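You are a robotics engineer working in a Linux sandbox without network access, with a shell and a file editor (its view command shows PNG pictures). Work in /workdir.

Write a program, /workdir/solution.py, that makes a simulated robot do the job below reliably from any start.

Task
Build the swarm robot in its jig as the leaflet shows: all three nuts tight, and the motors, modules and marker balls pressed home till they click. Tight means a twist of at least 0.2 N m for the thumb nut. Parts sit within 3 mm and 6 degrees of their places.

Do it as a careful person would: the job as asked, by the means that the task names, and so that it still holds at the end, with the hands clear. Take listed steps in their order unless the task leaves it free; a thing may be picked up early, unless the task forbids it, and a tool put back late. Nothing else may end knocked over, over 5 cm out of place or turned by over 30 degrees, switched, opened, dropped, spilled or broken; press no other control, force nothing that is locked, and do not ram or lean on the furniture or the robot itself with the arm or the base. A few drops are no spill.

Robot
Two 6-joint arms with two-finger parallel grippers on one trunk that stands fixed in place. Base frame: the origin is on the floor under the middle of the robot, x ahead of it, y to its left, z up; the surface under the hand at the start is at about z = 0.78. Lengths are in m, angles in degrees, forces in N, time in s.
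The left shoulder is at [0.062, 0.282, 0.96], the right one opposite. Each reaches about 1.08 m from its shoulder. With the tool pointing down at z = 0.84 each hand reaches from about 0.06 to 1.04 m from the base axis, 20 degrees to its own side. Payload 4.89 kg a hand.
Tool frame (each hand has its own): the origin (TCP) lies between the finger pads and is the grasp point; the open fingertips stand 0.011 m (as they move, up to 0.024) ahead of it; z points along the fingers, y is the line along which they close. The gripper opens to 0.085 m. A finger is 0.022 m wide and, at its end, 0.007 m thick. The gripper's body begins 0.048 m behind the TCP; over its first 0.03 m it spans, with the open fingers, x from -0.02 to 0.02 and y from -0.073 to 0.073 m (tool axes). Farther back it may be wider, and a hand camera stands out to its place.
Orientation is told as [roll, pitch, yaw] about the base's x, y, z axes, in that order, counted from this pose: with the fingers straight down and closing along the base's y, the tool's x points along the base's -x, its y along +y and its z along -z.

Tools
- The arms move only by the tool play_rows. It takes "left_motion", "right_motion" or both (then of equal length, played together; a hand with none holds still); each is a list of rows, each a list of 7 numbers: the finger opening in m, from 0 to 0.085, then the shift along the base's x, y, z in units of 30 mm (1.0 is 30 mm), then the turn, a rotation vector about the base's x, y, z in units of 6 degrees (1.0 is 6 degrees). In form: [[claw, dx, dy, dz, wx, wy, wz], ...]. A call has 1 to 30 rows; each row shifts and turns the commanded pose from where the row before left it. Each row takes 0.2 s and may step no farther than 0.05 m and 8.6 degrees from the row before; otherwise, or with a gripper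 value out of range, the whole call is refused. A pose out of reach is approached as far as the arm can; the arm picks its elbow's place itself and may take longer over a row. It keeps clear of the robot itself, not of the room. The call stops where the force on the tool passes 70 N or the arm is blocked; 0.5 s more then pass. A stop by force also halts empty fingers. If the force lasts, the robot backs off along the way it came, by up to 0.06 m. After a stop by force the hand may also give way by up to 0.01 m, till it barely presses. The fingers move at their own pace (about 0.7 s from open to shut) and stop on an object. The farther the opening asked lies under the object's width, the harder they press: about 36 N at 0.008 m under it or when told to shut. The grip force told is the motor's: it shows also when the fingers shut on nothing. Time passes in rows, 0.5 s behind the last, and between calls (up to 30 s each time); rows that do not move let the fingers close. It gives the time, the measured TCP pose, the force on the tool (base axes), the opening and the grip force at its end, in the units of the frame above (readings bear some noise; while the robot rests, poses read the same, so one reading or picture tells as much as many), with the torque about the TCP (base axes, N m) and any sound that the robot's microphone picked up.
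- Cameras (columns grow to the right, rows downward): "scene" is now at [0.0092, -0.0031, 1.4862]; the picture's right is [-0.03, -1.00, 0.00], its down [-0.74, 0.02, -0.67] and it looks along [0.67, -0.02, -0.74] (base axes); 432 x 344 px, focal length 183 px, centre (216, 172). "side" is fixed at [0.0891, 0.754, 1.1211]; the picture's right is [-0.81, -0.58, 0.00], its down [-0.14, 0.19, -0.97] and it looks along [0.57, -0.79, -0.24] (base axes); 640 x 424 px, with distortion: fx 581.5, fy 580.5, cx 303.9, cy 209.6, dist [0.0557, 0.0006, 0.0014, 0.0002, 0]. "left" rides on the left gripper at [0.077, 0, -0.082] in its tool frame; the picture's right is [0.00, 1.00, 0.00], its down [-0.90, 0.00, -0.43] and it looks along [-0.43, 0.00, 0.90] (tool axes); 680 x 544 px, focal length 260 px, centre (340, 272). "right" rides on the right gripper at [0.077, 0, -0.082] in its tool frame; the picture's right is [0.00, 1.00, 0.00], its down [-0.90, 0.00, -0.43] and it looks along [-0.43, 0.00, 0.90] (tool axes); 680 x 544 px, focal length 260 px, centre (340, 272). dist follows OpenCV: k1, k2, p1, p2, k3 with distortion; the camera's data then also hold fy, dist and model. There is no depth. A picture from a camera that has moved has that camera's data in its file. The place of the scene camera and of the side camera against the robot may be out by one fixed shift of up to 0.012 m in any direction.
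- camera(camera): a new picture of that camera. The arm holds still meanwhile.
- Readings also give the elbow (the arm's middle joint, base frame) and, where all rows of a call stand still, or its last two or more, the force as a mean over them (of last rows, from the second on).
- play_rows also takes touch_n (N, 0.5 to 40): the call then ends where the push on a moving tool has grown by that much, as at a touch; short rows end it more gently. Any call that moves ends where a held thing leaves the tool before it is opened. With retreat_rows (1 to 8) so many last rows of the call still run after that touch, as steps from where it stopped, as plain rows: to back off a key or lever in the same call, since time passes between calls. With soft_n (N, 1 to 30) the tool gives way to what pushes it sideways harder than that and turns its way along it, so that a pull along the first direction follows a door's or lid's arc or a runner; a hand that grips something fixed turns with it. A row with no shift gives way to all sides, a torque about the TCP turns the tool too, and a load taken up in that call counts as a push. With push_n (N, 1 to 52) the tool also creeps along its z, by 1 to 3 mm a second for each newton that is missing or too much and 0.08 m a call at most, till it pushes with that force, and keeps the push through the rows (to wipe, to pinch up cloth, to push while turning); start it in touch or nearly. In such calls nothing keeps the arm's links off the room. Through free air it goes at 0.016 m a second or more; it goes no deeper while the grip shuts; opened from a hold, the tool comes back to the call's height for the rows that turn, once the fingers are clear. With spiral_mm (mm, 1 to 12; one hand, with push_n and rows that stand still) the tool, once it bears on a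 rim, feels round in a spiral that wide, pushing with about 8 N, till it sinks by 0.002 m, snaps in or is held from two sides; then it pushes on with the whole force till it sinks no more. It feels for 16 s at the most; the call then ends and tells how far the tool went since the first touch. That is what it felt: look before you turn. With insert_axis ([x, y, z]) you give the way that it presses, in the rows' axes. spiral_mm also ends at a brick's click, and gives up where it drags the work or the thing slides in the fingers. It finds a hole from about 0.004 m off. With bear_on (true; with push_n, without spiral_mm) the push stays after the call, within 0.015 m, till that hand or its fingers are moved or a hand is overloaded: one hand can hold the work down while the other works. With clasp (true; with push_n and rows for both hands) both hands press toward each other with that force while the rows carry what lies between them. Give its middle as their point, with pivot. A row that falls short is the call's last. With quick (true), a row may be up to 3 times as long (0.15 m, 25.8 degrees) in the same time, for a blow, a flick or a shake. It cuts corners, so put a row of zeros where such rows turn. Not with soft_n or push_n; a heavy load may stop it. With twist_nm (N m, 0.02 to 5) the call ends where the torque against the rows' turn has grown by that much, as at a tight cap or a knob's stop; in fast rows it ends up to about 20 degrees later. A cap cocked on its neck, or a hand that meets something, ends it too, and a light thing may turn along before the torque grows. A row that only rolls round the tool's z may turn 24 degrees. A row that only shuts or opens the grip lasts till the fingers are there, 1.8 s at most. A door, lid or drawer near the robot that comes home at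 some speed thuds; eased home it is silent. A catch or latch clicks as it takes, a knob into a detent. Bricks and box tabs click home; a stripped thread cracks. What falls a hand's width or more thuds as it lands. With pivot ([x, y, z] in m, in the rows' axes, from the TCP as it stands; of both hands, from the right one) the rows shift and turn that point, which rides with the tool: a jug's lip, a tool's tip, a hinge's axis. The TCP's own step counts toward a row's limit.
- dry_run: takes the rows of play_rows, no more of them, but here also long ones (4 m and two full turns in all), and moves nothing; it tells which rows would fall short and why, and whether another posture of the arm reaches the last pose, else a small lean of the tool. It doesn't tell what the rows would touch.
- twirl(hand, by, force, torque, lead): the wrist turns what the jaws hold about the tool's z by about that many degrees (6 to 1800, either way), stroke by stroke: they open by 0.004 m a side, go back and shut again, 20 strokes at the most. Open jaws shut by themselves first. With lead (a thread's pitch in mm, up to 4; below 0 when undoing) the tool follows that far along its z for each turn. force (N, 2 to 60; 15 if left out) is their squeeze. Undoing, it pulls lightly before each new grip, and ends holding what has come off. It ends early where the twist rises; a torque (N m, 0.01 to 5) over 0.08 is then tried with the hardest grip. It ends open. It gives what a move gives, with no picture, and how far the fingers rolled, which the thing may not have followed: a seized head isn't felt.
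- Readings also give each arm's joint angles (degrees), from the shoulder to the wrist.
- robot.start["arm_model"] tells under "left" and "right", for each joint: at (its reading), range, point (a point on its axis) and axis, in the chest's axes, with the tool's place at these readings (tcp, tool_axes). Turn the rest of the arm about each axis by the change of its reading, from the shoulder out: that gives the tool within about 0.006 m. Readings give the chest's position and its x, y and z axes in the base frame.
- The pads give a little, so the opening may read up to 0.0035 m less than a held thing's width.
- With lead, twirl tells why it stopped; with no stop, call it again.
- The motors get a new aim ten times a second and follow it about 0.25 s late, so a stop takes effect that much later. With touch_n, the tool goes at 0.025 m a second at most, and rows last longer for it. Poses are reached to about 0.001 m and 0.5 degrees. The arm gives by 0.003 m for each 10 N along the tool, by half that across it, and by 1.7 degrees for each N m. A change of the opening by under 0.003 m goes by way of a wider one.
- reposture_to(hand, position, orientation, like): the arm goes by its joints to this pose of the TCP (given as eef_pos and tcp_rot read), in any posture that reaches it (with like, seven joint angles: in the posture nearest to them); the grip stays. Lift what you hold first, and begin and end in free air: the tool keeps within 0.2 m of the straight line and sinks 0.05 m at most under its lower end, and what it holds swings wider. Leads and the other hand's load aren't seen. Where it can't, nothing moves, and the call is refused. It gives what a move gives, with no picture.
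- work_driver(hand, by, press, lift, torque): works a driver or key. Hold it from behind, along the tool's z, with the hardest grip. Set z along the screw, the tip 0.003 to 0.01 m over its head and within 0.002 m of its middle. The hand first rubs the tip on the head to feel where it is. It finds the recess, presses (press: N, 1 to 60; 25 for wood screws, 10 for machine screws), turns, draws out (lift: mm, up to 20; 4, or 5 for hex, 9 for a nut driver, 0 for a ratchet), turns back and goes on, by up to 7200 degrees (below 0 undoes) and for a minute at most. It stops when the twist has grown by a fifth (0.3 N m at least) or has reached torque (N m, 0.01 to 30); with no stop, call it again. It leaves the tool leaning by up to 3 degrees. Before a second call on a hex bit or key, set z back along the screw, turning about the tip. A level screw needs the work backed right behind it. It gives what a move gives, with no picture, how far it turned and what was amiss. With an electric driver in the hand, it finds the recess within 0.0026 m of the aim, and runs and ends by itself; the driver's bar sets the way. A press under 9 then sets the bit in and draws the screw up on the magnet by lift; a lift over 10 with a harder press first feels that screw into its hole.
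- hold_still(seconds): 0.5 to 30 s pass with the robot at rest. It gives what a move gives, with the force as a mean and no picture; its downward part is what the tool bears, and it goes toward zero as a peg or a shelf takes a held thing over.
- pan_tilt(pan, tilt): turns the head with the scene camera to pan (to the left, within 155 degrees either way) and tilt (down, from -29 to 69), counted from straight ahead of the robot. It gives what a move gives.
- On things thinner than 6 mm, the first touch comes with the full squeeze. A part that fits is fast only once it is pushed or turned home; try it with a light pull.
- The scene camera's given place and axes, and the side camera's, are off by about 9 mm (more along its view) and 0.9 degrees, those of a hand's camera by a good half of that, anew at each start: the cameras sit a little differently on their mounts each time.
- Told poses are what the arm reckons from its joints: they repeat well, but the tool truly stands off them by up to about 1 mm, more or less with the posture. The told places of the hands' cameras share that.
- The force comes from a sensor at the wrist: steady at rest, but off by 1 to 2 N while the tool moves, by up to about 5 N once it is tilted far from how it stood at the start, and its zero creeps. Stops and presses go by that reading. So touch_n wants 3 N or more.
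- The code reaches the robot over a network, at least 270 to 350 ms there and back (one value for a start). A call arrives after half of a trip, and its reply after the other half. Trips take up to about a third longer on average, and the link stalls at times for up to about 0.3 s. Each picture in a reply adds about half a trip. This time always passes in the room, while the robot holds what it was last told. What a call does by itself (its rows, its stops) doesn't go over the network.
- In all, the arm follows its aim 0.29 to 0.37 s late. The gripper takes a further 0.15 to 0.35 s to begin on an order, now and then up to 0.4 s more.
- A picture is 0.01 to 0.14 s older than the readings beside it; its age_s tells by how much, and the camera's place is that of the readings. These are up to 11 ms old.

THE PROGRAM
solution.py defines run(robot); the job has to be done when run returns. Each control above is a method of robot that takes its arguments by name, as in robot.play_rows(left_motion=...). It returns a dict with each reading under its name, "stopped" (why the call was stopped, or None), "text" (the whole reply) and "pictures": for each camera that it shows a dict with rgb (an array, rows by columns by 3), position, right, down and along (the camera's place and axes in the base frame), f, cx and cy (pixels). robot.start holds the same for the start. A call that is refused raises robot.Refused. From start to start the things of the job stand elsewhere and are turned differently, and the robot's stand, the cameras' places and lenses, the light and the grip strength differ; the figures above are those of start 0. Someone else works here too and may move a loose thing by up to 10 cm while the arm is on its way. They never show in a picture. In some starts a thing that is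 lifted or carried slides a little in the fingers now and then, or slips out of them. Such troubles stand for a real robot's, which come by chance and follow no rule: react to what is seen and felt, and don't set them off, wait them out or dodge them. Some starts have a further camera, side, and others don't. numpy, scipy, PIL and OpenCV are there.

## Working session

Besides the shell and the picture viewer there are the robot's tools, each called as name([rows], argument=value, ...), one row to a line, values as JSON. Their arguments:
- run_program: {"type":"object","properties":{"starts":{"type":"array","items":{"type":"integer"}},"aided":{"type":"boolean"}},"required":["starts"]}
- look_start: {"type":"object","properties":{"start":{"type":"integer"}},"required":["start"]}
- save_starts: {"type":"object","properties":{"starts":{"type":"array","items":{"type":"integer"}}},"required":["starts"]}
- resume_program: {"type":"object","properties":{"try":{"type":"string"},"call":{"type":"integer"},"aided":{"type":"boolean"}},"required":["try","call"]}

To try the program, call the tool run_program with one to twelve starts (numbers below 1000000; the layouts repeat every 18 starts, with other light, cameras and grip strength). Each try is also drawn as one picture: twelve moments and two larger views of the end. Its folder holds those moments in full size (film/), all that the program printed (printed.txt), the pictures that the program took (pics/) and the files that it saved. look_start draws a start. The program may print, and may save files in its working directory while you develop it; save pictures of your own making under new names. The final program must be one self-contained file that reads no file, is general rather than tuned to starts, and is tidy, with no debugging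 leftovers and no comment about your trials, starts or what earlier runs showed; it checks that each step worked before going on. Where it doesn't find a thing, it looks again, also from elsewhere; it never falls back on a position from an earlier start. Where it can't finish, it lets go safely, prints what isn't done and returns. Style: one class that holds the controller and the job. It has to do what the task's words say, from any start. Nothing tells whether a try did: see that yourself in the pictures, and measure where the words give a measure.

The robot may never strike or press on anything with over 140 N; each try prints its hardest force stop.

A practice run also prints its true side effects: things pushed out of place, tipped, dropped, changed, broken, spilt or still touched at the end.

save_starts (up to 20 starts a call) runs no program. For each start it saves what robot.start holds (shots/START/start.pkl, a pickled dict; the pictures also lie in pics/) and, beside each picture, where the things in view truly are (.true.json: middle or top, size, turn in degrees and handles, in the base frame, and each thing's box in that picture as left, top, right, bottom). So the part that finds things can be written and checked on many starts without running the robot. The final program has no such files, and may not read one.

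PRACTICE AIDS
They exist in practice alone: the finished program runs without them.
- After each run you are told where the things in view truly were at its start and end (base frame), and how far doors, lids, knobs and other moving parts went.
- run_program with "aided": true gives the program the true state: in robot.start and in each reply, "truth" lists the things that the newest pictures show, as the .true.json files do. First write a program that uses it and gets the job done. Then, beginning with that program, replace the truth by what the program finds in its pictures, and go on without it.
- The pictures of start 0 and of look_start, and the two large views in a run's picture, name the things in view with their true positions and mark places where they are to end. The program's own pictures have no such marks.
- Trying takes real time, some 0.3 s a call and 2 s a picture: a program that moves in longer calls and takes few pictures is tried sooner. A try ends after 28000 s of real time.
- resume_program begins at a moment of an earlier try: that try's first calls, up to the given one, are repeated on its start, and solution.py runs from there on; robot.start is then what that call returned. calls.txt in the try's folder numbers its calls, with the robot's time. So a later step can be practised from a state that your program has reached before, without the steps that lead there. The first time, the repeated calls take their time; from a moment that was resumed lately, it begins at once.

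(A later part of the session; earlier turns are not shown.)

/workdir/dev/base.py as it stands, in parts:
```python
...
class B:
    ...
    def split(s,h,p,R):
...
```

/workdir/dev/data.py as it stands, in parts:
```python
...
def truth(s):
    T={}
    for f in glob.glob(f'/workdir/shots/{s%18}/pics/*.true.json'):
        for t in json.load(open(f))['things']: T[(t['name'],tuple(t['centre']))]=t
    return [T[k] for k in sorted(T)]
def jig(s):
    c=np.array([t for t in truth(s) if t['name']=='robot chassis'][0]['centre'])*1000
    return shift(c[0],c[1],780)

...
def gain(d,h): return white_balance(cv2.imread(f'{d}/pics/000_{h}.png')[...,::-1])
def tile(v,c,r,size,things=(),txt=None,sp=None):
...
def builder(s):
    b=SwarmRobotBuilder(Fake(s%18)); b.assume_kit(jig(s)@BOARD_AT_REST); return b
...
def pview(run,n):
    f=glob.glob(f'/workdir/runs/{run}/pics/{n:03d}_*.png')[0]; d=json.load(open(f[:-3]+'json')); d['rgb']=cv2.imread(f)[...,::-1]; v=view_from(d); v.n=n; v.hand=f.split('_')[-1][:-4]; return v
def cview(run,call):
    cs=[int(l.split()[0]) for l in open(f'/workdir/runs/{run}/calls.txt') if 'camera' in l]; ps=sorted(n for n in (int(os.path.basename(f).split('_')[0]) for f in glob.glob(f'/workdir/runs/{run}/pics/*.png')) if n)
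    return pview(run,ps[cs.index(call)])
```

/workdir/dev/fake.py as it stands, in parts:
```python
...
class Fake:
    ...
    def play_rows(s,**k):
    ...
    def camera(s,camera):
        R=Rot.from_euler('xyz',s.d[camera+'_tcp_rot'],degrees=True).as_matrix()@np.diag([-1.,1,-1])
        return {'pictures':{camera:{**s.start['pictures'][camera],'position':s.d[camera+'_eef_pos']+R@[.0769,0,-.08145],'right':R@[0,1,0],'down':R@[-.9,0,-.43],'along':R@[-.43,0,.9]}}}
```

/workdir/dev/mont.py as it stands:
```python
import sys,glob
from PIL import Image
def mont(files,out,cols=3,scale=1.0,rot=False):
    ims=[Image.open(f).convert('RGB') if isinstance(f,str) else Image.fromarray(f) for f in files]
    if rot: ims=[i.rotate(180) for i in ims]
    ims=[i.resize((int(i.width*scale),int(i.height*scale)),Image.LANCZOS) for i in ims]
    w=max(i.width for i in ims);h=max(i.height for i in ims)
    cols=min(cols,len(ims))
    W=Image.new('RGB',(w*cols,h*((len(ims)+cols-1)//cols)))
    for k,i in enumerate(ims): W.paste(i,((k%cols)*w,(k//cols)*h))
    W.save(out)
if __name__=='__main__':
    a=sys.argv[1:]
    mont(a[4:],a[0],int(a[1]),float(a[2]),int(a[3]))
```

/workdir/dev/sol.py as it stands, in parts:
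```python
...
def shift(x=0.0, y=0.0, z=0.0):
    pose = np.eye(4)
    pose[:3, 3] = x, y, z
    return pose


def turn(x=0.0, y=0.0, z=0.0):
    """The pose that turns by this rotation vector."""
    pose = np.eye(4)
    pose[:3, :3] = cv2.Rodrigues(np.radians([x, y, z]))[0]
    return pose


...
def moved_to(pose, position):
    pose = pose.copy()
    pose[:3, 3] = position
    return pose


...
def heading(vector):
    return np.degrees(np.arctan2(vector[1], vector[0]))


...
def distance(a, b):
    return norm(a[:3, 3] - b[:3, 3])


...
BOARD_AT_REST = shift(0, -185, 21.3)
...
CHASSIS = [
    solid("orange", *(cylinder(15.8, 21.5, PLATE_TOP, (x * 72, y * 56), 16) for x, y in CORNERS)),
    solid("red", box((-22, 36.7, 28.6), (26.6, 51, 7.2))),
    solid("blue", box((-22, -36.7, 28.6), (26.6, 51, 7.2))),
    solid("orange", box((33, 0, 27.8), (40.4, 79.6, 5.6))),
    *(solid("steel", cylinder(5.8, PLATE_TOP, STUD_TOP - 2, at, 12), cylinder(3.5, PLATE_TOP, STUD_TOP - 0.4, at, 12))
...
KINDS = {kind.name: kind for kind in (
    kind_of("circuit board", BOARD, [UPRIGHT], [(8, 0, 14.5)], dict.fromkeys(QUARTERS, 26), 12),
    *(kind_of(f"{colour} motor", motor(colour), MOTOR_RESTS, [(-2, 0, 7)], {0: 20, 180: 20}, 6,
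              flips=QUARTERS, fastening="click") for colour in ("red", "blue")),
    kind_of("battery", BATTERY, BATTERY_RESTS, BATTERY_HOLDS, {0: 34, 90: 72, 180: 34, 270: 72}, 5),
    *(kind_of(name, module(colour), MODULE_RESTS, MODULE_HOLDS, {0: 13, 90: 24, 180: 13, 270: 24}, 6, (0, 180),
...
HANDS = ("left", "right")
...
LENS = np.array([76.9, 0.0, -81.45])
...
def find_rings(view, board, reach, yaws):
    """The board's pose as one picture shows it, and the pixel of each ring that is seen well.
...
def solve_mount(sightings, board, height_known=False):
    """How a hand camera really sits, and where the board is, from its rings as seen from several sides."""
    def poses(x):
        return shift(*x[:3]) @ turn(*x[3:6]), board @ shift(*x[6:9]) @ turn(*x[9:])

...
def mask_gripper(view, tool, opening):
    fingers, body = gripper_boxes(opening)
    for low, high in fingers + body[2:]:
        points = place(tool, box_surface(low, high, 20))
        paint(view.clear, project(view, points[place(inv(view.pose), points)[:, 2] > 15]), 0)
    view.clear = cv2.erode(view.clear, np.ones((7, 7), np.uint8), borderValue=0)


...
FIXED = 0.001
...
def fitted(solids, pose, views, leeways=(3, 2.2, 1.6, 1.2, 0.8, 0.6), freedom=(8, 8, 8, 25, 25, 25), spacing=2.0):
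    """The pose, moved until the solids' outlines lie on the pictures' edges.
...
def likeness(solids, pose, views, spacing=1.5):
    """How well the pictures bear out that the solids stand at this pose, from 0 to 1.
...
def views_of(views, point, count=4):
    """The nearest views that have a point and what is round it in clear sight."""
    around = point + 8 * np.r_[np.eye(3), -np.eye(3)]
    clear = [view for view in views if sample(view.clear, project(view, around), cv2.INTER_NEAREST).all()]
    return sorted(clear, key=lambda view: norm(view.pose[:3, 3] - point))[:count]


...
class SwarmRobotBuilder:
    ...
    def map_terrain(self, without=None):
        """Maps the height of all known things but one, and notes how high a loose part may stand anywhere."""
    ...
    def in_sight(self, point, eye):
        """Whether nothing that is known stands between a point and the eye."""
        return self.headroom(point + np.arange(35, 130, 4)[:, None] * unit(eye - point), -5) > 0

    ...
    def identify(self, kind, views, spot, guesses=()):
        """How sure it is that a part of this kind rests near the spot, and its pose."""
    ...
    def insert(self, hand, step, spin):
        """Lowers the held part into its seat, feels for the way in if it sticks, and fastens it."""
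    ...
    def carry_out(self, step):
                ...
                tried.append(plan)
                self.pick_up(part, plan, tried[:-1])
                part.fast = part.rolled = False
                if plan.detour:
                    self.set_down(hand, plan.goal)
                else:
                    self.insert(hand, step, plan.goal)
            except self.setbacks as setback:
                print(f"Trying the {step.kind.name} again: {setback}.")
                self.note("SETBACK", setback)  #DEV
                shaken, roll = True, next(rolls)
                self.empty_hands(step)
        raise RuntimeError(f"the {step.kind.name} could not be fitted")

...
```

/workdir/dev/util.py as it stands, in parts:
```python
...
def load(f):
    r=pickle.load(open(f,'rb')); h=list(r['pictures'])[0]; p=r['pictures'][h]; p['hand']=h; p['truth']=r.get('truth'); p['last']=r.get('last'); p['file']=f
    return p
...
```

View /workdir/dev/o.png

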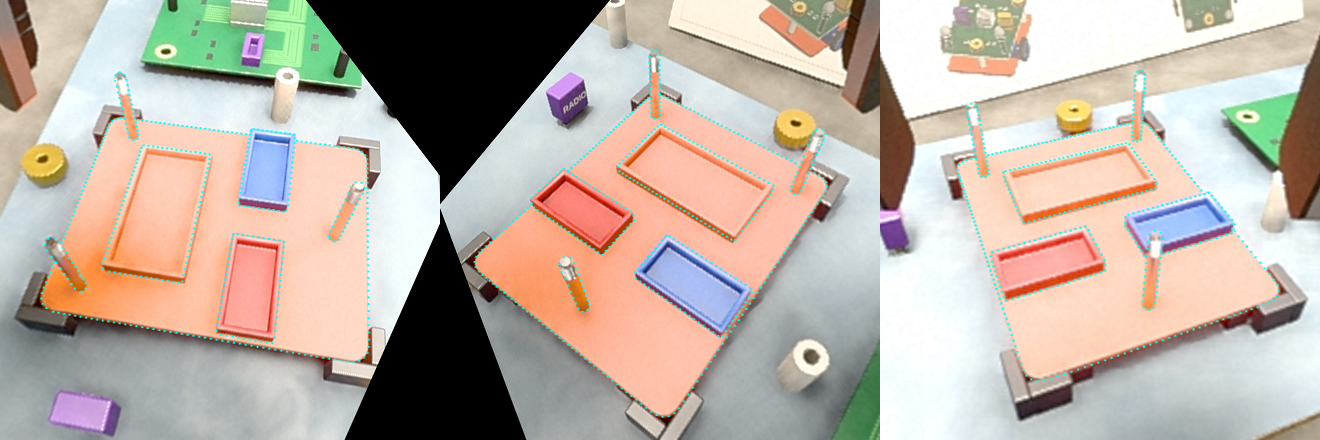

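```bash
cd /workdir; for d in runs/0{21,28,33,34}_*; do n=${d##*start}; echo "$d L$((n%18)): $(grep -v 'is built' $d/printed.txt | sed 's/Trying the //; s/ again: it//' | cut -c1-50 | tr '\n' '|')"; done | grep '|'; python3 - <<'E'
import sys; sys.path.insert(0,'dev')
from data import *
run='034_start1026'
L=[l.split() for l in open(f'runs/{run}/calls.txt')]
cs=[int(l[0]) for l in L if 'camera' in l]
out=[]
for c in cs:
    if 100<c<420:
        v=cview(run,c); out.append(f'{c}{v.hand[0]}:{",".join(str(int(x)) for x in v.pose[:3,3])}')
print(' '.join(out))
E
```

```text
runs/021_start214 L16: spacer slipped out of the fingers.|
runs/021_start215 L17: battery is no longer where it was.|
runs/028_start1000 L10: Looking again: the board's gold rings are not seen|Looking again: the board's gold rings are not seen|Looking again: the board's gold rings are not seen|Looking again: the board's gold rings are not seen|Stopping: the kit was not found. Not done: red mot|
runs/028_start1001 L11: marker ball is no longer where it was.|marker ball is no longer where it was.|
runs/028_start1002 L12: thumb nut again: twirling was stopped (it turns to|marker ball slipped out of the fingers.|
runs/028_start1004 L14: red motor slipped out of the fingers.|red motor again: the left arm was stopped (stopped|marker ball slipped out of the fingers.|
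runs/028_start1006 L16: red motor slipped out of the fingers.|
runs/028_start1007 L17: marker ball is no longer where it was.|
runs/028_start1008 L0: blue motor does not click this side up.|spacer is no longer where it was.|
runs/028_start1009 L1: battery does not go in.|
runs/033_start1013 L5: red motor does not click this side up.|
runs/033_start1017 L9: marker ball slipped out of the fingers.|Stopping: no marker ball was found. Not done: mark|
runs/033_start1019 L11: marker ball is no longer where it was.|marker ball is no longer where it was.|
runs/033_start1021 L13: marker ball is no longer where it was.|
runs/033_start1022 L14: marker ball is no longer where it was.|
runs/034_start1026 L0: red motor does not click this side up.|red motor does not click this side up.|red motor does not click this side up.|red motor does not click this side up.|blue motor does not click this side up.|battery does not go in.|thumb nut slipped out of the fingers.|marker ball is no longer where it was.|
runs/034_start1029 L3: battery does not go in.|
runs/034_start1030 L4: marker ball slipped out of the fingers.|
runs/034_start1031 L5: red motor does not click this side up.|thumb nut is no longer where it was.|
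runs/034_start1032 L6: Stopping: the jig is not where it was. Not done: r|
runs/034_start1033 L7: battery slipped out of the fingers.|battery does not go in.|
runs/034_start1034 L8: battery slipped out of the fingers.|marker ball slipped out of the fingers.|
102l:369,215,943 104l:486,395,947 106l:494,213,947 108l:366,298,947 111l:432,283,893 119l:659,-50,937 134r:540,14,1007 136r:715,-115,1007 138r:544,-167,1008 141l:547,207,958 143l:593,30,958 145l:453,87,958 148l:629,141,972 161l:546,206,954 163l:591,29,954 165l:453,86,954 168l:592,68,949 176l:659,98,938 191r:638,73,1007 193r:605,-141,1007 195r:480,-10,1007 198l:642,196,953 200l:507,74,953 202l:494,225,953 205l:621,84,973 218l:641,195,955 220l:506,72,954 222l:494,224,955 226r:587,72,948 234r:656,101,936 248r:527,-48,1006 250r:745,-71,1006 252r:628,-193,1006 255l:505,174,952 257l:635,45,952 259l:493,27,952 263r:622,86,972 278l:505,176,952 280l:635,47,953 282l:495,30,953 285l:571,204,917 293l:656,-52,937 308r:689,62,1007 310r:551,-106,1008 312r:520,66,1007 315l:671,159,952 317l:492,123,952 319l:563,250,953 322l:694,214,899 335l:671,157,952 337l:492,121,952 339l:563,249,952 342l:578,136,949 350l:657,98,938 357l:713,66,964 359l:531,48,964 361l:616,170,964 364r:532,-292,954 366r:495,-470,954 368r:392,-354,954 371r:539,-347,950 379r:658,-142,939 393r:541,13,1007 395r:716,-115,1007 397r:544,-168,1007 400l:652,196,951 402l:498,97,952 404l:513,247,952 407l:622,98,978
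```

```bash
cd /workdir && python3 - <<'E'
import sys; sys.path.insert(0,'dev')
from data import *
run='034_start1026'
ims=[]
for c in (111,119,148,168,176,205,226,234,263,285,293,322,342,350,371,379):
    v=cview(run,c); im=cv2.resize(v.rgb[235:395,240:440],(340,272),interpolation=cv2.INTER_CUBIC); im=(255*(im/255)**0.7).astype(np.uint8); cv2.putText(im,f'{c} {v.hand}',(3,14),0,0.45,(255,255,0),1); ims.append(im)
cv2.imwrite('dev/o.png',np.vstack([np.hstack(ims[i:i+4]) for i in range(0,len(ims),4)])[...,::-1])
E
sed -n 111,135p runs/034_start1026/calls.txt | paste - - - - -; sed -n 350,357p runs/034_start1026/calls.txt | paste - - - - -
```

```text
111 214.4 s camera	112 216.0 s play_rows	113 218.3 s play_rows	114 220.3 s play_rows	115 221.8 s play_rows
116 223.4 s play_rows	117 227.9 s play_rows	118 230.3 s play_rows	119 230.6 s camera	120 232.2 s play_rows
121 233.9 s play_rows	122 235.8 s play_rows	123 237.6 s play_rows	124 239.1 s play_rows	125 240.6 s play_rows
126 245.0 s play_rows	127 247.7 s play_rows	128 250.0 s play_rows	129 251.9 s play_rows	130 253.7 s play_rows
131 254.9 s play_rows	132 258.7 s play_rows	133 263.0 s play_rows	134 263.3 s camera	135 266.1 s play_rows
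350 708.9 s camera	351 710.4 s play_rows	352 712.9 s play_rows	353 714.9 s play_rows	354 716.6 s play_rows
355 717.8 s play_rows	356 719.5 s play_rows	357 719.8 s camera		
```

View /workdir/dev/o.png

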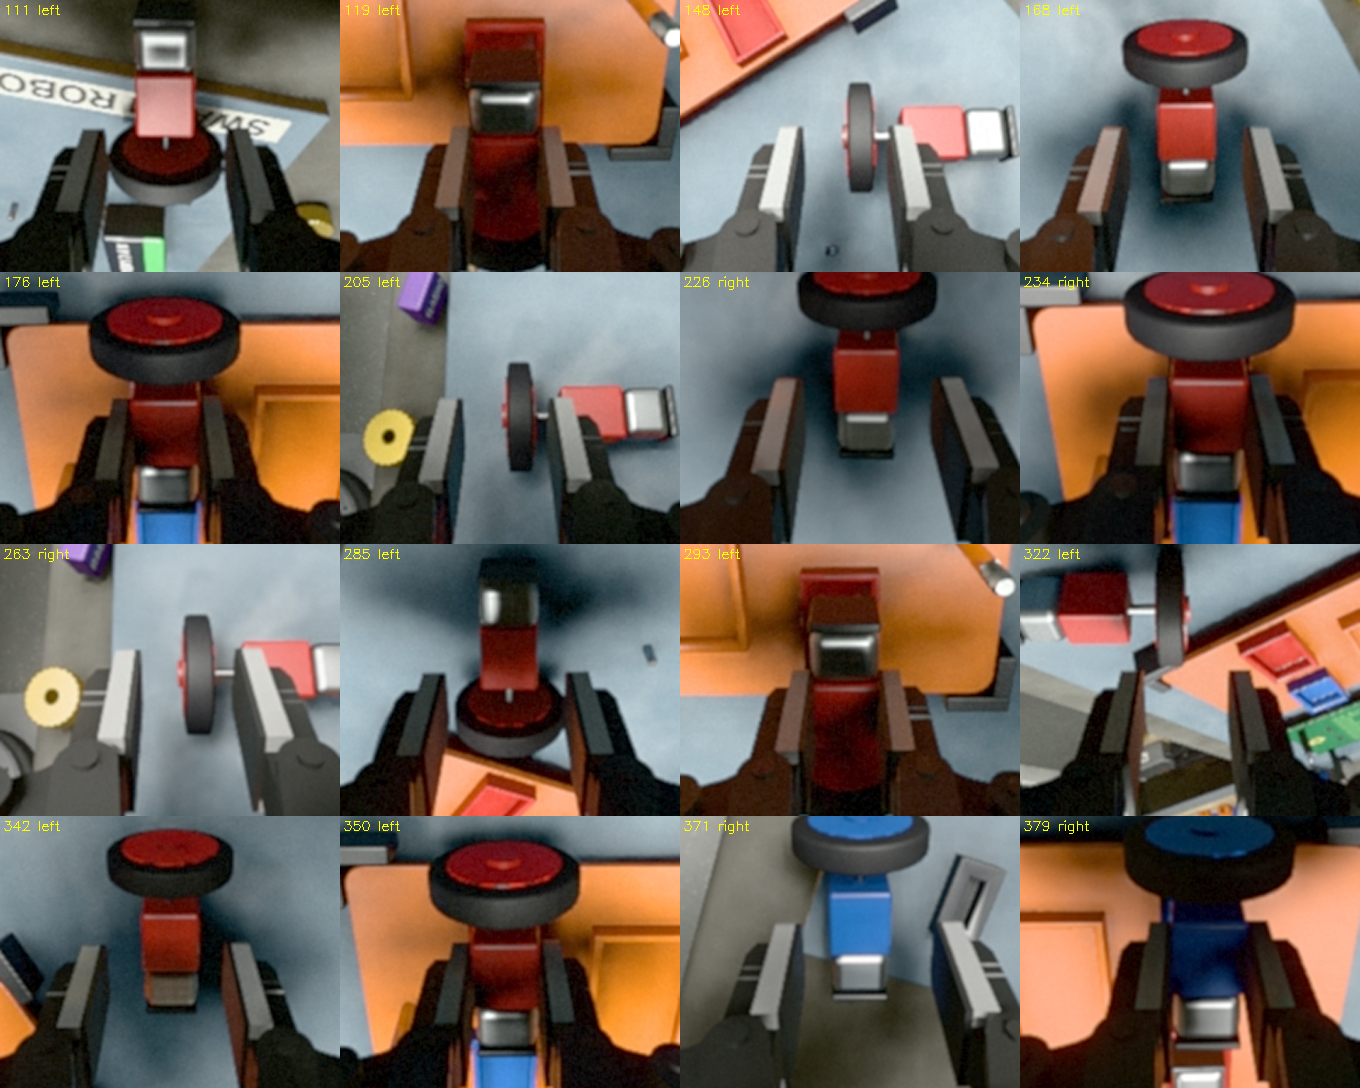

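```bash
cd /workdir && cat > solution.py <<'E'
def run(robot):
    def show(tag, r):
        print(tag, [round(x*1000,1) for x in r["left_eef_pos"]], r["left_tcp_rot"], "F", r["left_force"], "T", r["left_torque"], "w", r["left_grip_width"], r["left_finger_force"], r.get("heard"), (r["stopped"] or "")[-50:])
        return r
    show("start", robot.start)
    w = 0.011
    show("lower", robot.play_rows(left_motion=[[w,0,0,-2/30,0,0,0]]*7, touch_n=4))
    robot.camera(camera="left")
    r = show("push", robot.play_rows(left_motion=[[w,0,0,0,0,0,0]]*5, push_n=26))
    robot.camera(camera="left")
    show("open", robot.play_rows(left_motion=[[0.03,0,0,0,0,0,0]]*3))
    for i in range(2):
        show("up", robot.play_rows(left_motion=[[0.03,0,0,8/30,0,0,0]]*3+[[0.03,0,0,0,0,0,0]]))
    show("wide", robot.play_rows(left_motion=[[0.085,0,0,0,0,0,0]]*3))
    robot.camera(camera="left")
    show("side", robot.play_rows(left_motion=[[0.085,0,0,1,0,0,0]]+[[0.085,-1,0.7,0,0,0,0]]*4+[[0.085,0,0,0,0,0,0]]))
    robot.camera(camera="left")
    r = show("back", robot.play_rows(left_motion=[[0.0,1,-0.7,0,0,0,0]]*4+[[0.0,0,0,-1,0,0,0]]+[[0.0,0,0,0,0,0,0]]))
    show("touch", robot.play_rows(left_motion=[[0,0,0,-2/30,0,0,0]]*25, touch_n=4))
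    show("press", robot.play_rows(left_motion=[[0,0,0,0,0,0,0]]*6, push_n=38))
E
```

```text
(no output)
```

resume_program(try="034_start1026", call=120)

```text
start 1026: the program ran to its end; ended at 257 s after 14 calls; force stops 0; side effects: bot motor red is still touched; picture: runs/035_start1026/film.png
truly, at the start (base frame, m): battery pack middle [0.685, 0.324, 0.8], turned -166.0 degrees; spacer middle [0.833, 0.124, 0.787], turned -90.0 degrees; spacer middle [0.788, 0.052, 0.807], turned -62.0 degrees; spacer middle [0.802, 0.261, 0.807], turned -138.0 degrees; circuit board middle [0.68, -0.205, 0.82], turned -90.0 degrees; gear motor middle [0.541, 0.307, 0.801], turned -165.0 degrees; gear motor middle [0.565, -0.392, 0.806], turned 110.0 degrees; thumb nut middle [0.526, 0.108, 0.787], turned -78.0 degrees; thumb nut middle [0.52, -0.046, 0.787], turned -125.0 degrees; thumb nut middle [0.646, 0.418, 0.787], turned 120.0 degrees; radio module middle [0.54, 0.178, 0.794], turned 73.0 degrees; sensor module middle [0.779, -0.438, 0.794], turned -168.0 degrees; marker ball middle [0.642, -0.357, 0.802], turned 110.0 degrees; marker ball middle [0.666, -0.434, 0.789], turned 175.0 degrees; marker ball middle [0.789, -0.095, 0.802], turned 114.0 degrees; robot chassis middle [0.68, -0.02, 0.823], turned -90.0 degrees
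truly, at the end (base frame, m): battery pack middle [0.685, 0.324, 0.8], turned -166.0 degrees; spacer middle [0.833, 0.124, 0.787], turned -90.0 degrees; spacer middle [0.788, 0.052, 0.807], turned -62.0 degrees; spacer middle [0.802, 0.261, 0.807], turned -138.0 degrees; circuit board middle [0.68, -0.205, 0.82], turned -90.0 degrees; gear motor middle [0.659, 0.025, 0.817], turned -90.0 degrees; gear motor middle [0.565, -0.392, 0.805], turned 110.0 degrees; thumb nut middle [0.526, 0.108, 0.787], turned -78.0 degrees; thumb nut middle [0.52, -0.046, 0.787], turned -125.0 degrees; thumb nut middle [0.646, 0.418, 0.787], turned 120.0 degrees; radio module middle [0.54, 0.178, 0.794], turned 73.0 degrees; sensor module middle [0.779, -0.438, 0.794], turned -168.0 degrees; marker ball middle [0.642, -0.357, 0.802], turned 110.0 degrees; marker ball middle [0.666, -0.434, 0.789], turned 175.0 degrees; marker ball middle [0.789, -0.095, 0.802], turned 114.0 degrees; robot chassis middle [0.681, -0.021, 0.823], turned -90.0 degrees
start [657.8, 23.3, 851.4] [0.1, -0.1, 90.3] F [-0.5, 0.4, -1.5] T [-0.05, -0.06, 0.0] w 0.0198 28.8 None 
lower [657.8, 23.2, 846.3] [0.1, -0.1, 90.3] F [-0.1, 0.9, 0.5] T [-0.09, -0.01, 0.02] w 0.0198 29.0 None es on the row's line, as far along as the tool got
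push [658.4, 23.7, 842.8] [-0.1, 0.1, 90.2] F [-5.7, 3.4, 25.1] T [0.01, 0.16, -0.03] w 0.0198 28.4 None 
open [658.6, 23.6, 843.0] [-0.2, 0.1, 90.2] F [-0.9, -0.4, -0.3] T [0.07, -0.13, 0.0] w 0.0301 0.0 None 
up [657.7, 23.4, 854.6] [-0.2, -0.4, 90.2] F [-0.6, -0.1, -0.3] T [0.04, -0.06, -0.02] w 0.0301 0.0 None 
up [657.3, 23.7, 878.0] [-0.2, -0.4, 90.2] F [0.3, 0.0, -0.2] T [0.0, 0.05, -0.02] w 0.0301 0.0 None 
wide [657.4, 23.7, 878.5] [-0.2, -0.4, 90.2] F [0.2, 0.5, -0.1] T [-0.07, 0.02, -0.02] w 0.0851 0.0 None 
side [537.8, 107.6, 908.4] [-0.1, -0.2, 90.3] F [-0.1, 0.1, 0.5] T [0.01, 0.01, -0.01] w 0.0851 0.0 None 
back [657.9, 23.2, 878.3] [0.1, -0.2, 90.3] F [-0.2, -0.2, 0.3] T [0.02, -0.02, 0.02] w 0.0 28.4 None 
touch [658.3, 23.4, 854.0] [0.1, -0.2, 90.3] F [0.0, 0.3, 0.7] T [-0.07, 0.02, 0.0] w 0.0 24.9 None es on the row's line, as far along as the tool got
press [658.6, 23.3, 853.2] [-0.2, 0.5, 90.3] F [-9.3, 6.1, 38.7] T [-0.3, 0.2, 0.05] w 0.0 24.4 None
```

```bash
cd /workdir && cp dev/good/sol_033.py solution.py; ls runs/035_start1026/pics | tail; python3 - <<'E'
import sys; sys.path.insert(0,'dev')
from data import *
run='035_start1026'
ns=sorted(int(os.path.basename(f)[:3]) for f in glob.glob(f'runs/{run}/pics/*_left.png'))[-4:]
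ims=[tile(pview(run,n),np.array([658,25,816.]),55,450) for n in ns[1:]]
cv2.imwrite('dev/o.png',np.hstack(ims)[...,::-1])
E
```

```text
149_left.json
149_left.png
151_left.json
151_left.png
157_left.json
157_left.png
159_left.json
159_left.png
```

View /workdir/dev/o.png

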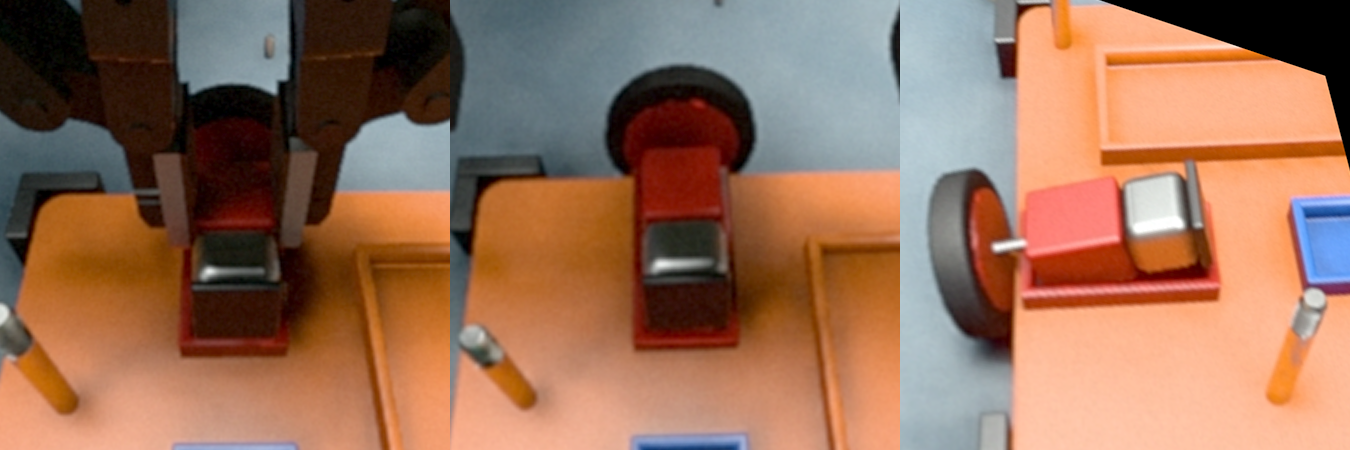

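```bash
cd /workdir; cat > solution.py <<'E'
def run(robot):
    def show(tag, r):
        print(tag, r["t"], [round(x*1000,1) for x in r["left_eef_pos"]], r["left_tcp_rot"], "F", r["left_force"], "w", r["left_grip_width"], r.get("heard"), (r["stopped"] or "")[:120])
        return r
    w = 0.011
    show("lower", robot.play_rows(left_motion=[[w,0,0,-2/30,0,0,0]]*7, touch_n=4))
    show("push", robot.play_rows(left_motion=[[w,0,0,0,0,0,0]]*5, push_n=26))
    show("spiral", robot.play_rows(left_motion=[[w,0,0,0,0,0,0]]*5, push_n=30, spiral_mm=4))
    show("open", robot.play_rows(left_motion=[[0.03,0,0,0,0,0,0]]*3))
    for i in range(2):
        show("up", robot.play_rows(left_motion=[[0.03,0,0,8/30,0,0,0]]*3+[[0.03,0,0,0,0,0,0]]))
E
```

```text
(no output)
```

resume_program(try="034_start1026", call=120)

```text
start 1026: the program ran to its end; ended at 254 s after 6 calls; force stops 0; side effects: none; picture: runs/036_start1026/film.png
truly, at the start (base frame, m): battery pack middle [0.685, 0.324, 0.8], turned -166.0 degrees; spacer middle [0.833, 0.124, 0.787], turned -90.0 degrees; spacer middle [0.788, 0.052, 0.807], turned -62.0 degrees; spacer middle [0.802, 0.261, 0.807], turned -138.0 degrees; circuit board middle [0.68, -0.205, 0.82], turned -90.0 degrees; gear motor middle [0.541, 0.307, 0.801], turned -165.0 degrees; gear motor middle [0.565, -0.392, 0.806], turned 110.0 degrees; thumb nut middle [0.526, 0.108, 0.787], turned -78.0 degrees; thumb nut middle [0.52, -0.046, 0.787], turned -125.0 degrees; thumb nut middle [0.646, 0.418, 0.787], turned 120.0 degrees; radio module middle [0.54, 0.178, 0.794], turned 73.0 degrees; sensor module middle [0.779, -0.438, 0.794], turned -168.0 degrees; marker ball middle [0.642, -0.357, 0.802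], turned 110.0 degrees; marker ball middle [0.666, -0.434, 0.789], turned 175.0 degrees; marker ball middle [0.789, -0.095, 0.802], turned 114.0 degrees; robot chassis middle [0.68, -0.02, 0.823], turned -90.0 degrees
truly, at the end (base frame, m): battery pack middle [0.685, 0.323, 0.8], turned -166.0 degrees; spacer middle [0.833, 0.124, 0.787], turned -90.0 degrees; spacer middle [0.788, 0.051, 0.807], turned -62.0 degrees; spacer middle [0.802, 0.26, 0.807], turned -138.0 degrees; circuit board middle [0.68, -0.206, 0.82], turned -90.0 degrees; gear motor middle [0.657, 0.026, 0.816], turned -89.0 degrees; gear motor middle [0.565, -0.392, 0.805], turned 110.0 degrees; thumb nut middle [0.526, 0.108, 0.787], turned -78.0 degrees; thumb nut middle [0.52, -0.046, 0.787], turned -125.0 degrees; thumb nut middle [0.646, 0.418, 0.787], turned 120.0 degrees; radio module middle [0.54, 0.178, 0.794], turned 73.0 degrees; sensor module middle [0.779, -0.438, 0.794], turned -168.0 degrees; marker ball middle [0.642, -0.358, 0.802], turned 110.0 degrees; marker ball middle [0.666, -0.434, 0.789], turned 175.0 degrees; marker ball middle [0.789, -0.096, 0.802], turned 114.0 degrees; robot chassis middle [0.679, -0.021, 0.823], turned -90.0 degrees
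lower 233.9 [657.8, 23.2, 846.3] [0.1, -0.1, 90.3] F [-0.1, 0.9, 0.5] w 0.0198 None stopped in row 5 (left hand): the force on the tool changed by as much as was asked; the commanded pose now lies on the 
push 235.8 [658.7, 23.7, 842.6] [-0.1, 0.1, 90.2] F [-5.4, 3.6, 25.0] w 0.0198 None 
spiral 248.6 [656.4, 26.9, 840.9] [-0.9, -0.2, 91.6] F [0.4, 0.1, 2.5] w 0.0198 snap stopped in row 5 (left hand): it sank and bears again, or is held from two sides; the commanded pose is now the measured
open 250.6 [656.4, 26.9, 840.9] [-0.9, -0.2, 91.6] F [-0.9, 0.2, -0.4] w 0.0301 None 
up 252.4 [657.3, 26.8, 864.4] [-0.9, -0.2, 91.6] F [0.0, -0.1, -0.5] w 0.0301 None 
up 254.2 [656.7, 27.0, 888.2] [-0.9, -0.2, 91.6] F [0.2, 0.3, -0.3] w 0.0301 None
```

```bash
cd /workdir && cp dev/good/sol_033.py solution.py; cat >> dev/data.py <<'E'

def mounts(run):
    """Mounts and the list of hand pictures of a clean run."""
    f=f'/workdir/runs/{run}/mounts.pkl'
    P=sorted((int(os.path.basename(p).split('_')[0]),p.split('_')[-1][:-4]) for p in glob.glob(f'/workdir/runs/{run}/pics/*.png')); P=[p for p in P if p[0] and p[1] in HANDS]
    if not os.path.exists(f):
        true=jig(int(run.split('start')[1]))@BOARD_AT_REST; M={}
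        for k in (0,6):
            V=[pview(run,n) for n,_ in P[k:k+6]]
            if V[0].hand in M: break
            board,_=find_rings(V[0],true,20,range(-3,4,3))
            S=[(v,find_rings(v,board,45,range(-2,3,2))[1]) for v in V[1:]]
            m,b,mis=solve_mount(S,board); m,b,mis=solve_mount(S,moved_to(b,(*b[:2,3],801.3)),True); M[V[0].hand]=m
        pickle.dump(M,open(f,'wb'))
    M=pickle.load(open(f,'rb')); return M,[n for n,_ in P[6*len(M):]]
def mview(run,n):
    v=pview(run,n); v.pose=v.pose@mounts(run)[0][v.hand]; v.gain=gain('/workdir/runs/'+run,v.hand)
    lens=np.eye(4); lens[:3,:3]=Rotation.from_matrix(np.c_[[0,1,0],[-.9,0,-.43],[-.43,0,.9]]).as_matrix(); lens[:3,3]=LENS
    mask_gripper(v,pview(run,n).pose@inv(lens),85); return v
E
cat > dev/t40.py <<'E'
import sys; sys.path.insert(0,'/workdir/dev')
from data import *
import sol
real=sol.share_of
def edge_only(*a):
    sol.share_of=lambda c,rgb: np.ones(rgb.shape[:-1]); r=likeness(*a); sol.share_of=real; return r
for d in sorted(glob.glob('/workdir/runs/02[18]_*')+glob.glob('/workdir/runs/03[34]_*')):
    run=os.path.basename(d)
    if run=='028_start1000': continue
    J=jig(int(run.split('start')[1])); V=[mview(run,n) for n in mounts(run)[1][:3]]
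    F=lambda g: fitted(CHASSIS,g,V,(6,4,2.5,1.5,1,.6),(7,7,5,FIXED,FIXED,3.5),3.0)
    pose=F(J); wrong=[F(J@shift(x,y)@turn(z=a)) for x,y,a in ((25,0,0),(0,25,0),(-40,0,0),(0,-73,0),(30,30,0),(0,0,20))]
    wrong=[w for w in wrong if distance(w,pose)>3 or abs(heading(w[:3,0]))>3]
    print(run,V[0].hand[0],V[0].gain,f'{distance(pose,J):.1f} full {likeness(CHASSIS,pose,V,3.0):.2f} edge {edge_only(CHASSIS,pose,V,3.0):.2f} single',np.array([likeness(CHASSIS,pose,[v],3.0) for v in V]),f'wrong full {max(likeness(CHASSIS,w,V,3.0) for w in wrong):.2f} edge {max(edge_only(CHASSIS,w,V,3.0) for w in wrong):.2f}',flush=True)
E
time python3 dev/t40.py
```

```text
021_start199 r [1.02 1.   1.01] 0.9 full 0.62 edge 0.62 single [0.58 0.6  0.66] wrong full 0.24 edge 0.24
021_start201 r [0.99 1.   1.05] 1.3 full 0.64 edge 0.64 single [0.6  0.6  0.68] wrong full 0.25 edge 0.25
021_start204 r [1.03 1.   1.05] 1.0 full 0.59 edge 0.59 single [0.54 0.57 0.63] wrong full 0.22 edge 0.23
021_start208 r [1.   1.   1.05] 1.2 full 0.59 edge 0.59 single [0.54 0.57 0.56] wrong full 0.20 edge 0.23
021_start210 r [0.98 1.   1.12] 0.9 full 0.50 edge 0.61 single [0.51 0.57 0.35] wrong full 0.18 edge 0.24
021_start211 r [0.92 1.   1.09] 1.0 full 0.61 edge 0.61 single [0.56 0.58 0.65] wrong full 0.24 edge 0.24
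021_start214 r [1.05 1.   1.03] 1.4 full 0.65 edge 0.65 single [0.61 0.6  0.7 ] wrong full 0.25 edge 0.25
021_start215 r [0.9  1.   1.19] 1.5 full 0.66 edge 0.66 single [0.62 0.62 0.69] wrong full 0.24 edge 0.24
028_start1001 r [1.   1.   1.07] 1.0 full 0.63 edge 0.63 single [0.66 0.6  0.58] wrong full 0.23 edge 0.23
028_start1002 r [0.95 1.   1.13] 1.9 full 0.47 edge 0.61 single [0.64 0.22 0.21] wrong full 0.17 edge 0.24
028_start1003 l [0.99 1.   1.09] 1.3 full 0.64 edge 0.64 single [0.68 0.63 0.57] wrong full 0.25 edge 0.25
028_start1004 l [0.88 1.   1.14] 1.5 full 0.65 edge 0.65 single [0.65 0.68 0.58] wrong full 0.27 edge 0.27
028_start1005 l [0.97 1.   1.09] 1.5 full 0.65 edge 0.65 single [0.66 0.68 0.59] wrong full 0.27 edge 0.27
028_start1006 r [1.03 1.   1.1 ] 1.0 full 0.66 edge 0.66 single [0.68 0.68 0.58] wrong full 0.25 edge 0.25
028_start1007 l [0.92 1.   1.1 ] 1.6 full 0.64 edge 0.64 single [0.65 0.65 0.61] wrong full 0.27 edge 0.27
028_start1008 r [0.99 1.   1.12] 0.9 full 0.64 edge 0.64 single [0.66 0.64 0.58] wrong full 0.25 edge 0.25
028_start1009 r [0.97 1.   1.09] 0.4 full 0.67 edge 0.67 single [0.7  0.71 0.58] wrong full 0.24 edge 0.24
028_start1010 l [0.93 1.   1.18] 1.5 full 0.64 edge 0.64 single [0.67 0.67 0.56] wrong full 0.26 edge 0.26
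028_start1011 r [0.93 1.   1.13] 1.0 full 0.63 edge 0.63 single [0.64 0.66 0.57] wrong full 0.26 edge 0.26
033_start1000 l [1.02 1.   1.04] 0.9 full 0.62 edge 0.62 single [0.63 0.66 0.56] wrong full 0.25 edge 0.25
033_start1012 r [0.99 1.   1.01] 0.8 full 0.61 edge 0.61 single [0.64 0.62 0.54] wrong full 0.24 edge 0.24
033_start1013 l [0.96 1.   1.06] 0.8 full 0.65 edge 0.65 single [0.67 0.66 0.59] wrong full 0.27 edge 0.27
033_start1014 l [1.01 1.   1.03] 1.5 full 0.62 edge 0.62 single [0.64 0.61 0.58] wrong full 0.25 edge 0.25
033_start1015 l [1.04 1.   1.03] 1.2 full 0.64 edge 0.64 single [0.63 0.66 0.6 ] wrong full 0.27 edge 0.27
033_start1016 l [1.   1.   1.07] 1.1 full 0.66 edge 0.66 single [0.68 0.68 0.58] wrong full 0.25 edge 0.25
033_start1017 r [0.97 1.   1.06] 1.0 full 0.60 edge 0.60 single [0.65 0.36 0.39] wrong full 0.18 edge 0.22
033_start1018 l [1.03 1.   1.06] 1.2 full 0.59 edge 0.59 single [0.59 0.6  0.56] wrong full 0.25 edge 0.25
033_start1019 r [0.97 1.   1.08] 0.4 full 0.61 edge 0.61 single [0.63 0.59 0.59] wrong full 0.23 edge 0.23
033_start1020 r [0.97 1.   1.07] 0.7 full 0.49 edge 0.60 single [0.64 0.21 0.25] wrong full 0.17 edge 0.24
033_start1021 l [0.99 1.   1.09] 1.0 full 0.63 edge 0.63 single [0.64 0.64 0.57] wrong full 0.26 edge 0.26
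033_start1022 l [0.98 1.   1.13] 1.6 full 0.62 edge 0.62 single [0.61 0.65 0.57] wrong full 0.26 edge 0.26
034_start1023 l [0.94 1.   1.13] 1.2 full 0.66 edge 0.66 single [0.69 0.67 0.57] wrong full 0.27 edge 0.27
034_start1024 r [0.98 1.   1.1 ] 1.1 full 0.62 edge 0.62 single [0.61 0.67 0.55] wrong full 0.24 edge 0.24
034_start1025 l [0.99 1.   1.09] 1.0 full 0.67 edge 0.67 single [0.67 0.68 0.61] wrong full 0.30 edge 0.30
034_start1026 r [1.01 1.   1.09] 0.8 full 0.63 edge 0.63 single [0.66 0.65 0.55] wrong full 0.25 edge 0.25
034_start1027 r [0.93 1.   1.19] 0.8 full 0.62 edge 0.62 single [0.61 0.68 0.54] wrong full 0.25 edge 0.25
034_start1028 l [0.96 1.   1.15] 1.2 full 0.63 edge 0.63 single [0.64 0.65 0.55] wrong full 0.25 edge 0.25
034_start1029 r [0.98 1.   1.03] 1.0 full 0.66 edge 0.66 single [0.68 0.68 0.57] wrong full 0.25 edge 0.25
034_start1030 r [0.96 1.   1.09] 0.7 full 0.62 edge 0.62 single [0.65 0.36 0.4 ] wrong full 0.21 edge 0.25
034_start1031 l [1.   1.   1.06] 1.6 full 0.65 edge 0.65 single [0.63 0.67 0.61] wrong full 0.26 edge 0.26
034_start1032 l [0.94 1.   1.14] 0.8 full 0.35 edge 0.59 single [0.46 0.48 0.11] wrong full 0.12 edge 0.24
034_start1033 l [0.95 1.   1.12] 1.2 full 0.60 edge 0.60 single [0.63 0.59 0.45] wrong full 0.21 edge 0.25
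034_start1034 l [0.92 1.   1.24] 1.1 full 0.63 edge 0.63 single [0.65 0.64 0.58] wrong full 0.26 edge 0.26
real	2m3.153s
user	2m45.416s
sys	0m2.626s
```

```bash
cd /workdir && cat > dev/t41.py <<'E'
import sys; sys.path.insert(0,'/workdir/dev')
from data import *
import sol
real=sol.share_of
def edge_only(*a):
    sol.share_of=lambda c,rgb: np.ones(rgb.shape[:-1]); r=likeness(*a); sol.share_of=real; return r
runs=[os.path.basename(d) for d in sorted(glob.glob('/workdir/runs/02[18]_*')+glob.glob('/workdir/runs/03[34]_*'))]
runs=[r for r in runs if r not in ('028_start1000','034_start1032')]
for run in runs[int(sys.argv[1])::2]:
    s=int(run.split('start')[1]); b=builder(s); b.leaflet=b.jig@shift(200); b.map_terrain(); T=truth(s)
    V=[mview(run,n) for n in mounts(run)[1][3:27]]; out=[]; keep=[]
    for t in T:
        c=np.array(t['centre'])*1000
        name={'gear motor':'red motor' if c[1]>b.jig[1,3] else 'blue motor','battery pack':'battery'}.get(t['name'],t['name'])
        if name not in KINDS or name in ('circuit board','spacer','marker ball'): continue
        k=KINDS[name]; sc,pose=b.identify(k,V,c); W=views_of([v for v in V if b.in_sight(c,v.pose[:3,3])],c)
        e=edge_only(k.solids,pose,W); keep.append((name,pose,[v.n for v in W],sc))
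        if e-sc>0.02 or sc<0.48: out.append(f'{name[:6]} {sc:.2f}/{e:.2f}')
    pickle.dump(keep,open(f'/workdir/runs/{run}/poses.pkl','wb'))
    print(run,f'{np.mean([v.rgb[:300].mean() for v in V]):.0f}',' '.join(out),flush=True)
E
export OMP_NUM_THREADS=1 OPENBLAS_NUM_THREADS=1; time ( (python3 dev/t41.py 0 > /tmp/a.txt &  python3 dev/t41.py 1 > /tmp/b.txt; wait) ); sort /tmp/a.txt /tmp/b.txt
```

```text
021_start199 109 
021_start201 96 
021_start204 135 radio  0.46/0.46
021_start208 143 
021_start210 143 thumb  0.18/0.18
021_start211 118 
021_start214 103 
021_start215 84 
028_start1001 103 
028_start1002 108 thumb  0.46/0.46
028_start1003 101 
028_start1004 103 
028_start1005 75 radio  0.47/0.47
028_start1006 89 
028_start1007 99 
028_start1008 98 radio  0.43/0.43
028_start1009 86 
028_start1010 94 
028_start1011 88 
033_start1000 121 
033_start1012 142 
033_start1013 90 radio  0.48/0.48
033_start1014 136 
033_start1015 125 radio  0.47/0.47
033_start1016 85 
033_start1017 142 radio  0.44/0.44
033_start1018 129 
033_start1019 95 
033_start1020 141 thumb  0.39/0.39
033_start1021 115 
033_start1022 76 
034_start1023 91 
034_start1024 99 
034_start1025 79 
034_start1026 106 radio  0.43/0.43
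034_start1027 91 
034_start1028 121 
034_start1029 93 
034_start1030 128 
034_start1031 78 radio  0.46/0.46
034_start1033 120 radio  0.45/0.45
034_start1034 78 radio  0.48/0.48
real	2m24.510s
user	4m41.191s
sys	0m0.899s
```

```bash
cd /workdir && cat dev/ed.py; grep -n "likeness(" dev/src/*.py | grep -v ring_; grep -n "DEV" dev/src/*.py | head -20
```

```text
import re
def sub(f,a,b,n=1):
    f='/workdir/dev/src/'+f if not f.startswith('/') else f; s=open(f).read(); assert a in s,('NOT FOUND',a[:70]); assert n==0 or s.count(a)==n,('MANY',a[:70]); open(f,'w').write(s.replace(a,b))
def redef(f,text):
    """replace a whole function or method by name"""
    f='/workdir/dev/src/'+f; s=open(f).read(); text=text.strip('\n')+'\n'; ind,name=re.match(r'( *)def (\w+)',text).groups()
    m=re.search(r'^%sdef %s\(.*?\n(?=\n*(?:\Z|^ {0,%d}\S))'%(ind,name,len(ind)),s,re.S|re.M); assert m,name
    open(f,'w').write(s[:m.start()]+text+s[m.end():])
dev/src/50_fitting.py:98:def likeness(solids, pose, views, spacing=1.5):
dev/src/70_finding.py:168:        self.note("refit", likeness(solids, pose, views, 3.0), np.r_[step_between(plate.pose, pose)][[0, 1, 2, 5]], part=changed(plate, pose=pose))  #DEV
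dev/src/70_finding.py:169:        return likeness(solids, pose, views, 3.0), pose
dev/src/70_finding.py:209:        return likeness(kind.solids, pose, views) - 0.03 * np.clip(max(floating, sunk) - 2, 0, 8), pose
dev/src/70_finding.py:252:        self.note("neighbour", likeness(solids, pose, showing), part=part, quiet=likeness(solids, pose, showing) > 0.35)  #DEV
dev/src/70_finding.py:253:        return likeness(solids, pose, showing) < 0.75 * DOUBTFUL
dev/src/80_handling.py:144:        score = likeness(solids, pose, [view])
dev/src/80_handling.py:270:            found.append((likeness(self.screened(kind.solids, pose, part), pose, views), pose))
dev/src/60_motion.py:46:    def note(self, *words, **things):  #DEV
dev/src/60_motion.py:47:        pass  #DEV
dev/src/60_motion.py:48:  #DEV
dev/src/60_motion.py:119:            self.note("AIM OFF", step_between(self.aim[hand], self.tool[hand])[0])  #DEV
dev/src/60_motion.py:123:        self.note("picture", view=view, hand=hand)  #DEV
dev/src/70_finding.py:11:        self.note("green", green.max())  #DEV
dev/src/70_finding.py:36:        self.note("felt", hand, excess, self.tool[hand][2, 3])  #DEV
dev/src/70_finding.py:53:        self.note("mount", hand, [len(rings) for _, rings in sightings], np.r_[step_between(np.eye(4), mount)], misfit)  #DEV
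dev/src/70_finding.py:84:            self.note("bias", hand, self.bias[hand])  #DEV
dev/src/70_finding.py:117:            self.note("stock", score, part=Record(kind=kind, pose=pose), start=True)  #DEV
dev/src/70_finding.py:135:                self.note("doubtful", kind.name, _, score)  #DEV
dev/src/70_finding.py:168:        self.note("refit", likeness(solids, pose, views, 3.0), np.r_[step_between(plate.pose, pose)][[0, 1, 2, 5]], part=changed(plate, pose=pose))  #DEV
dev/src/70_finding.py:252:        self.note("neighbour", likeness(solids, pose, showing), part=part, quiet=likeness(solids, pose, showing) > 0.35)  #DEV
dev/src/70_finding.py:301:        self.note("locate", score, part=changed(part, pose=pose))  #DEV
dev/src/80_handling.py:145:        self.note("last look", score, step_between(grip.pose, pose)[0], part=changed(part, pose=pose))  #DEV
dev/src/80_handling.py:156:        self.note("gripped", self.width[hand], step_between(goal, self.tool[hand])[0])  #DEV
dev/src/80_handling.py:177:        self.note("set down", step_between(pose, load.part.pose)[0])  #DEV
dev/src/80_handling.py:187:        self.note("in hand", 0, part=self.load[hand].part)  #DEV
dev/src/80_handling.py:191:        self.note("lined up", np.r_[step_between(over_seat(5), self.tool[hand])])  #DEV
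dev/src/80_handling.py:200:            self.note("height", part.pose[2, 3] - self.seat(step)[2, 3], self.heard)  #DEV
```

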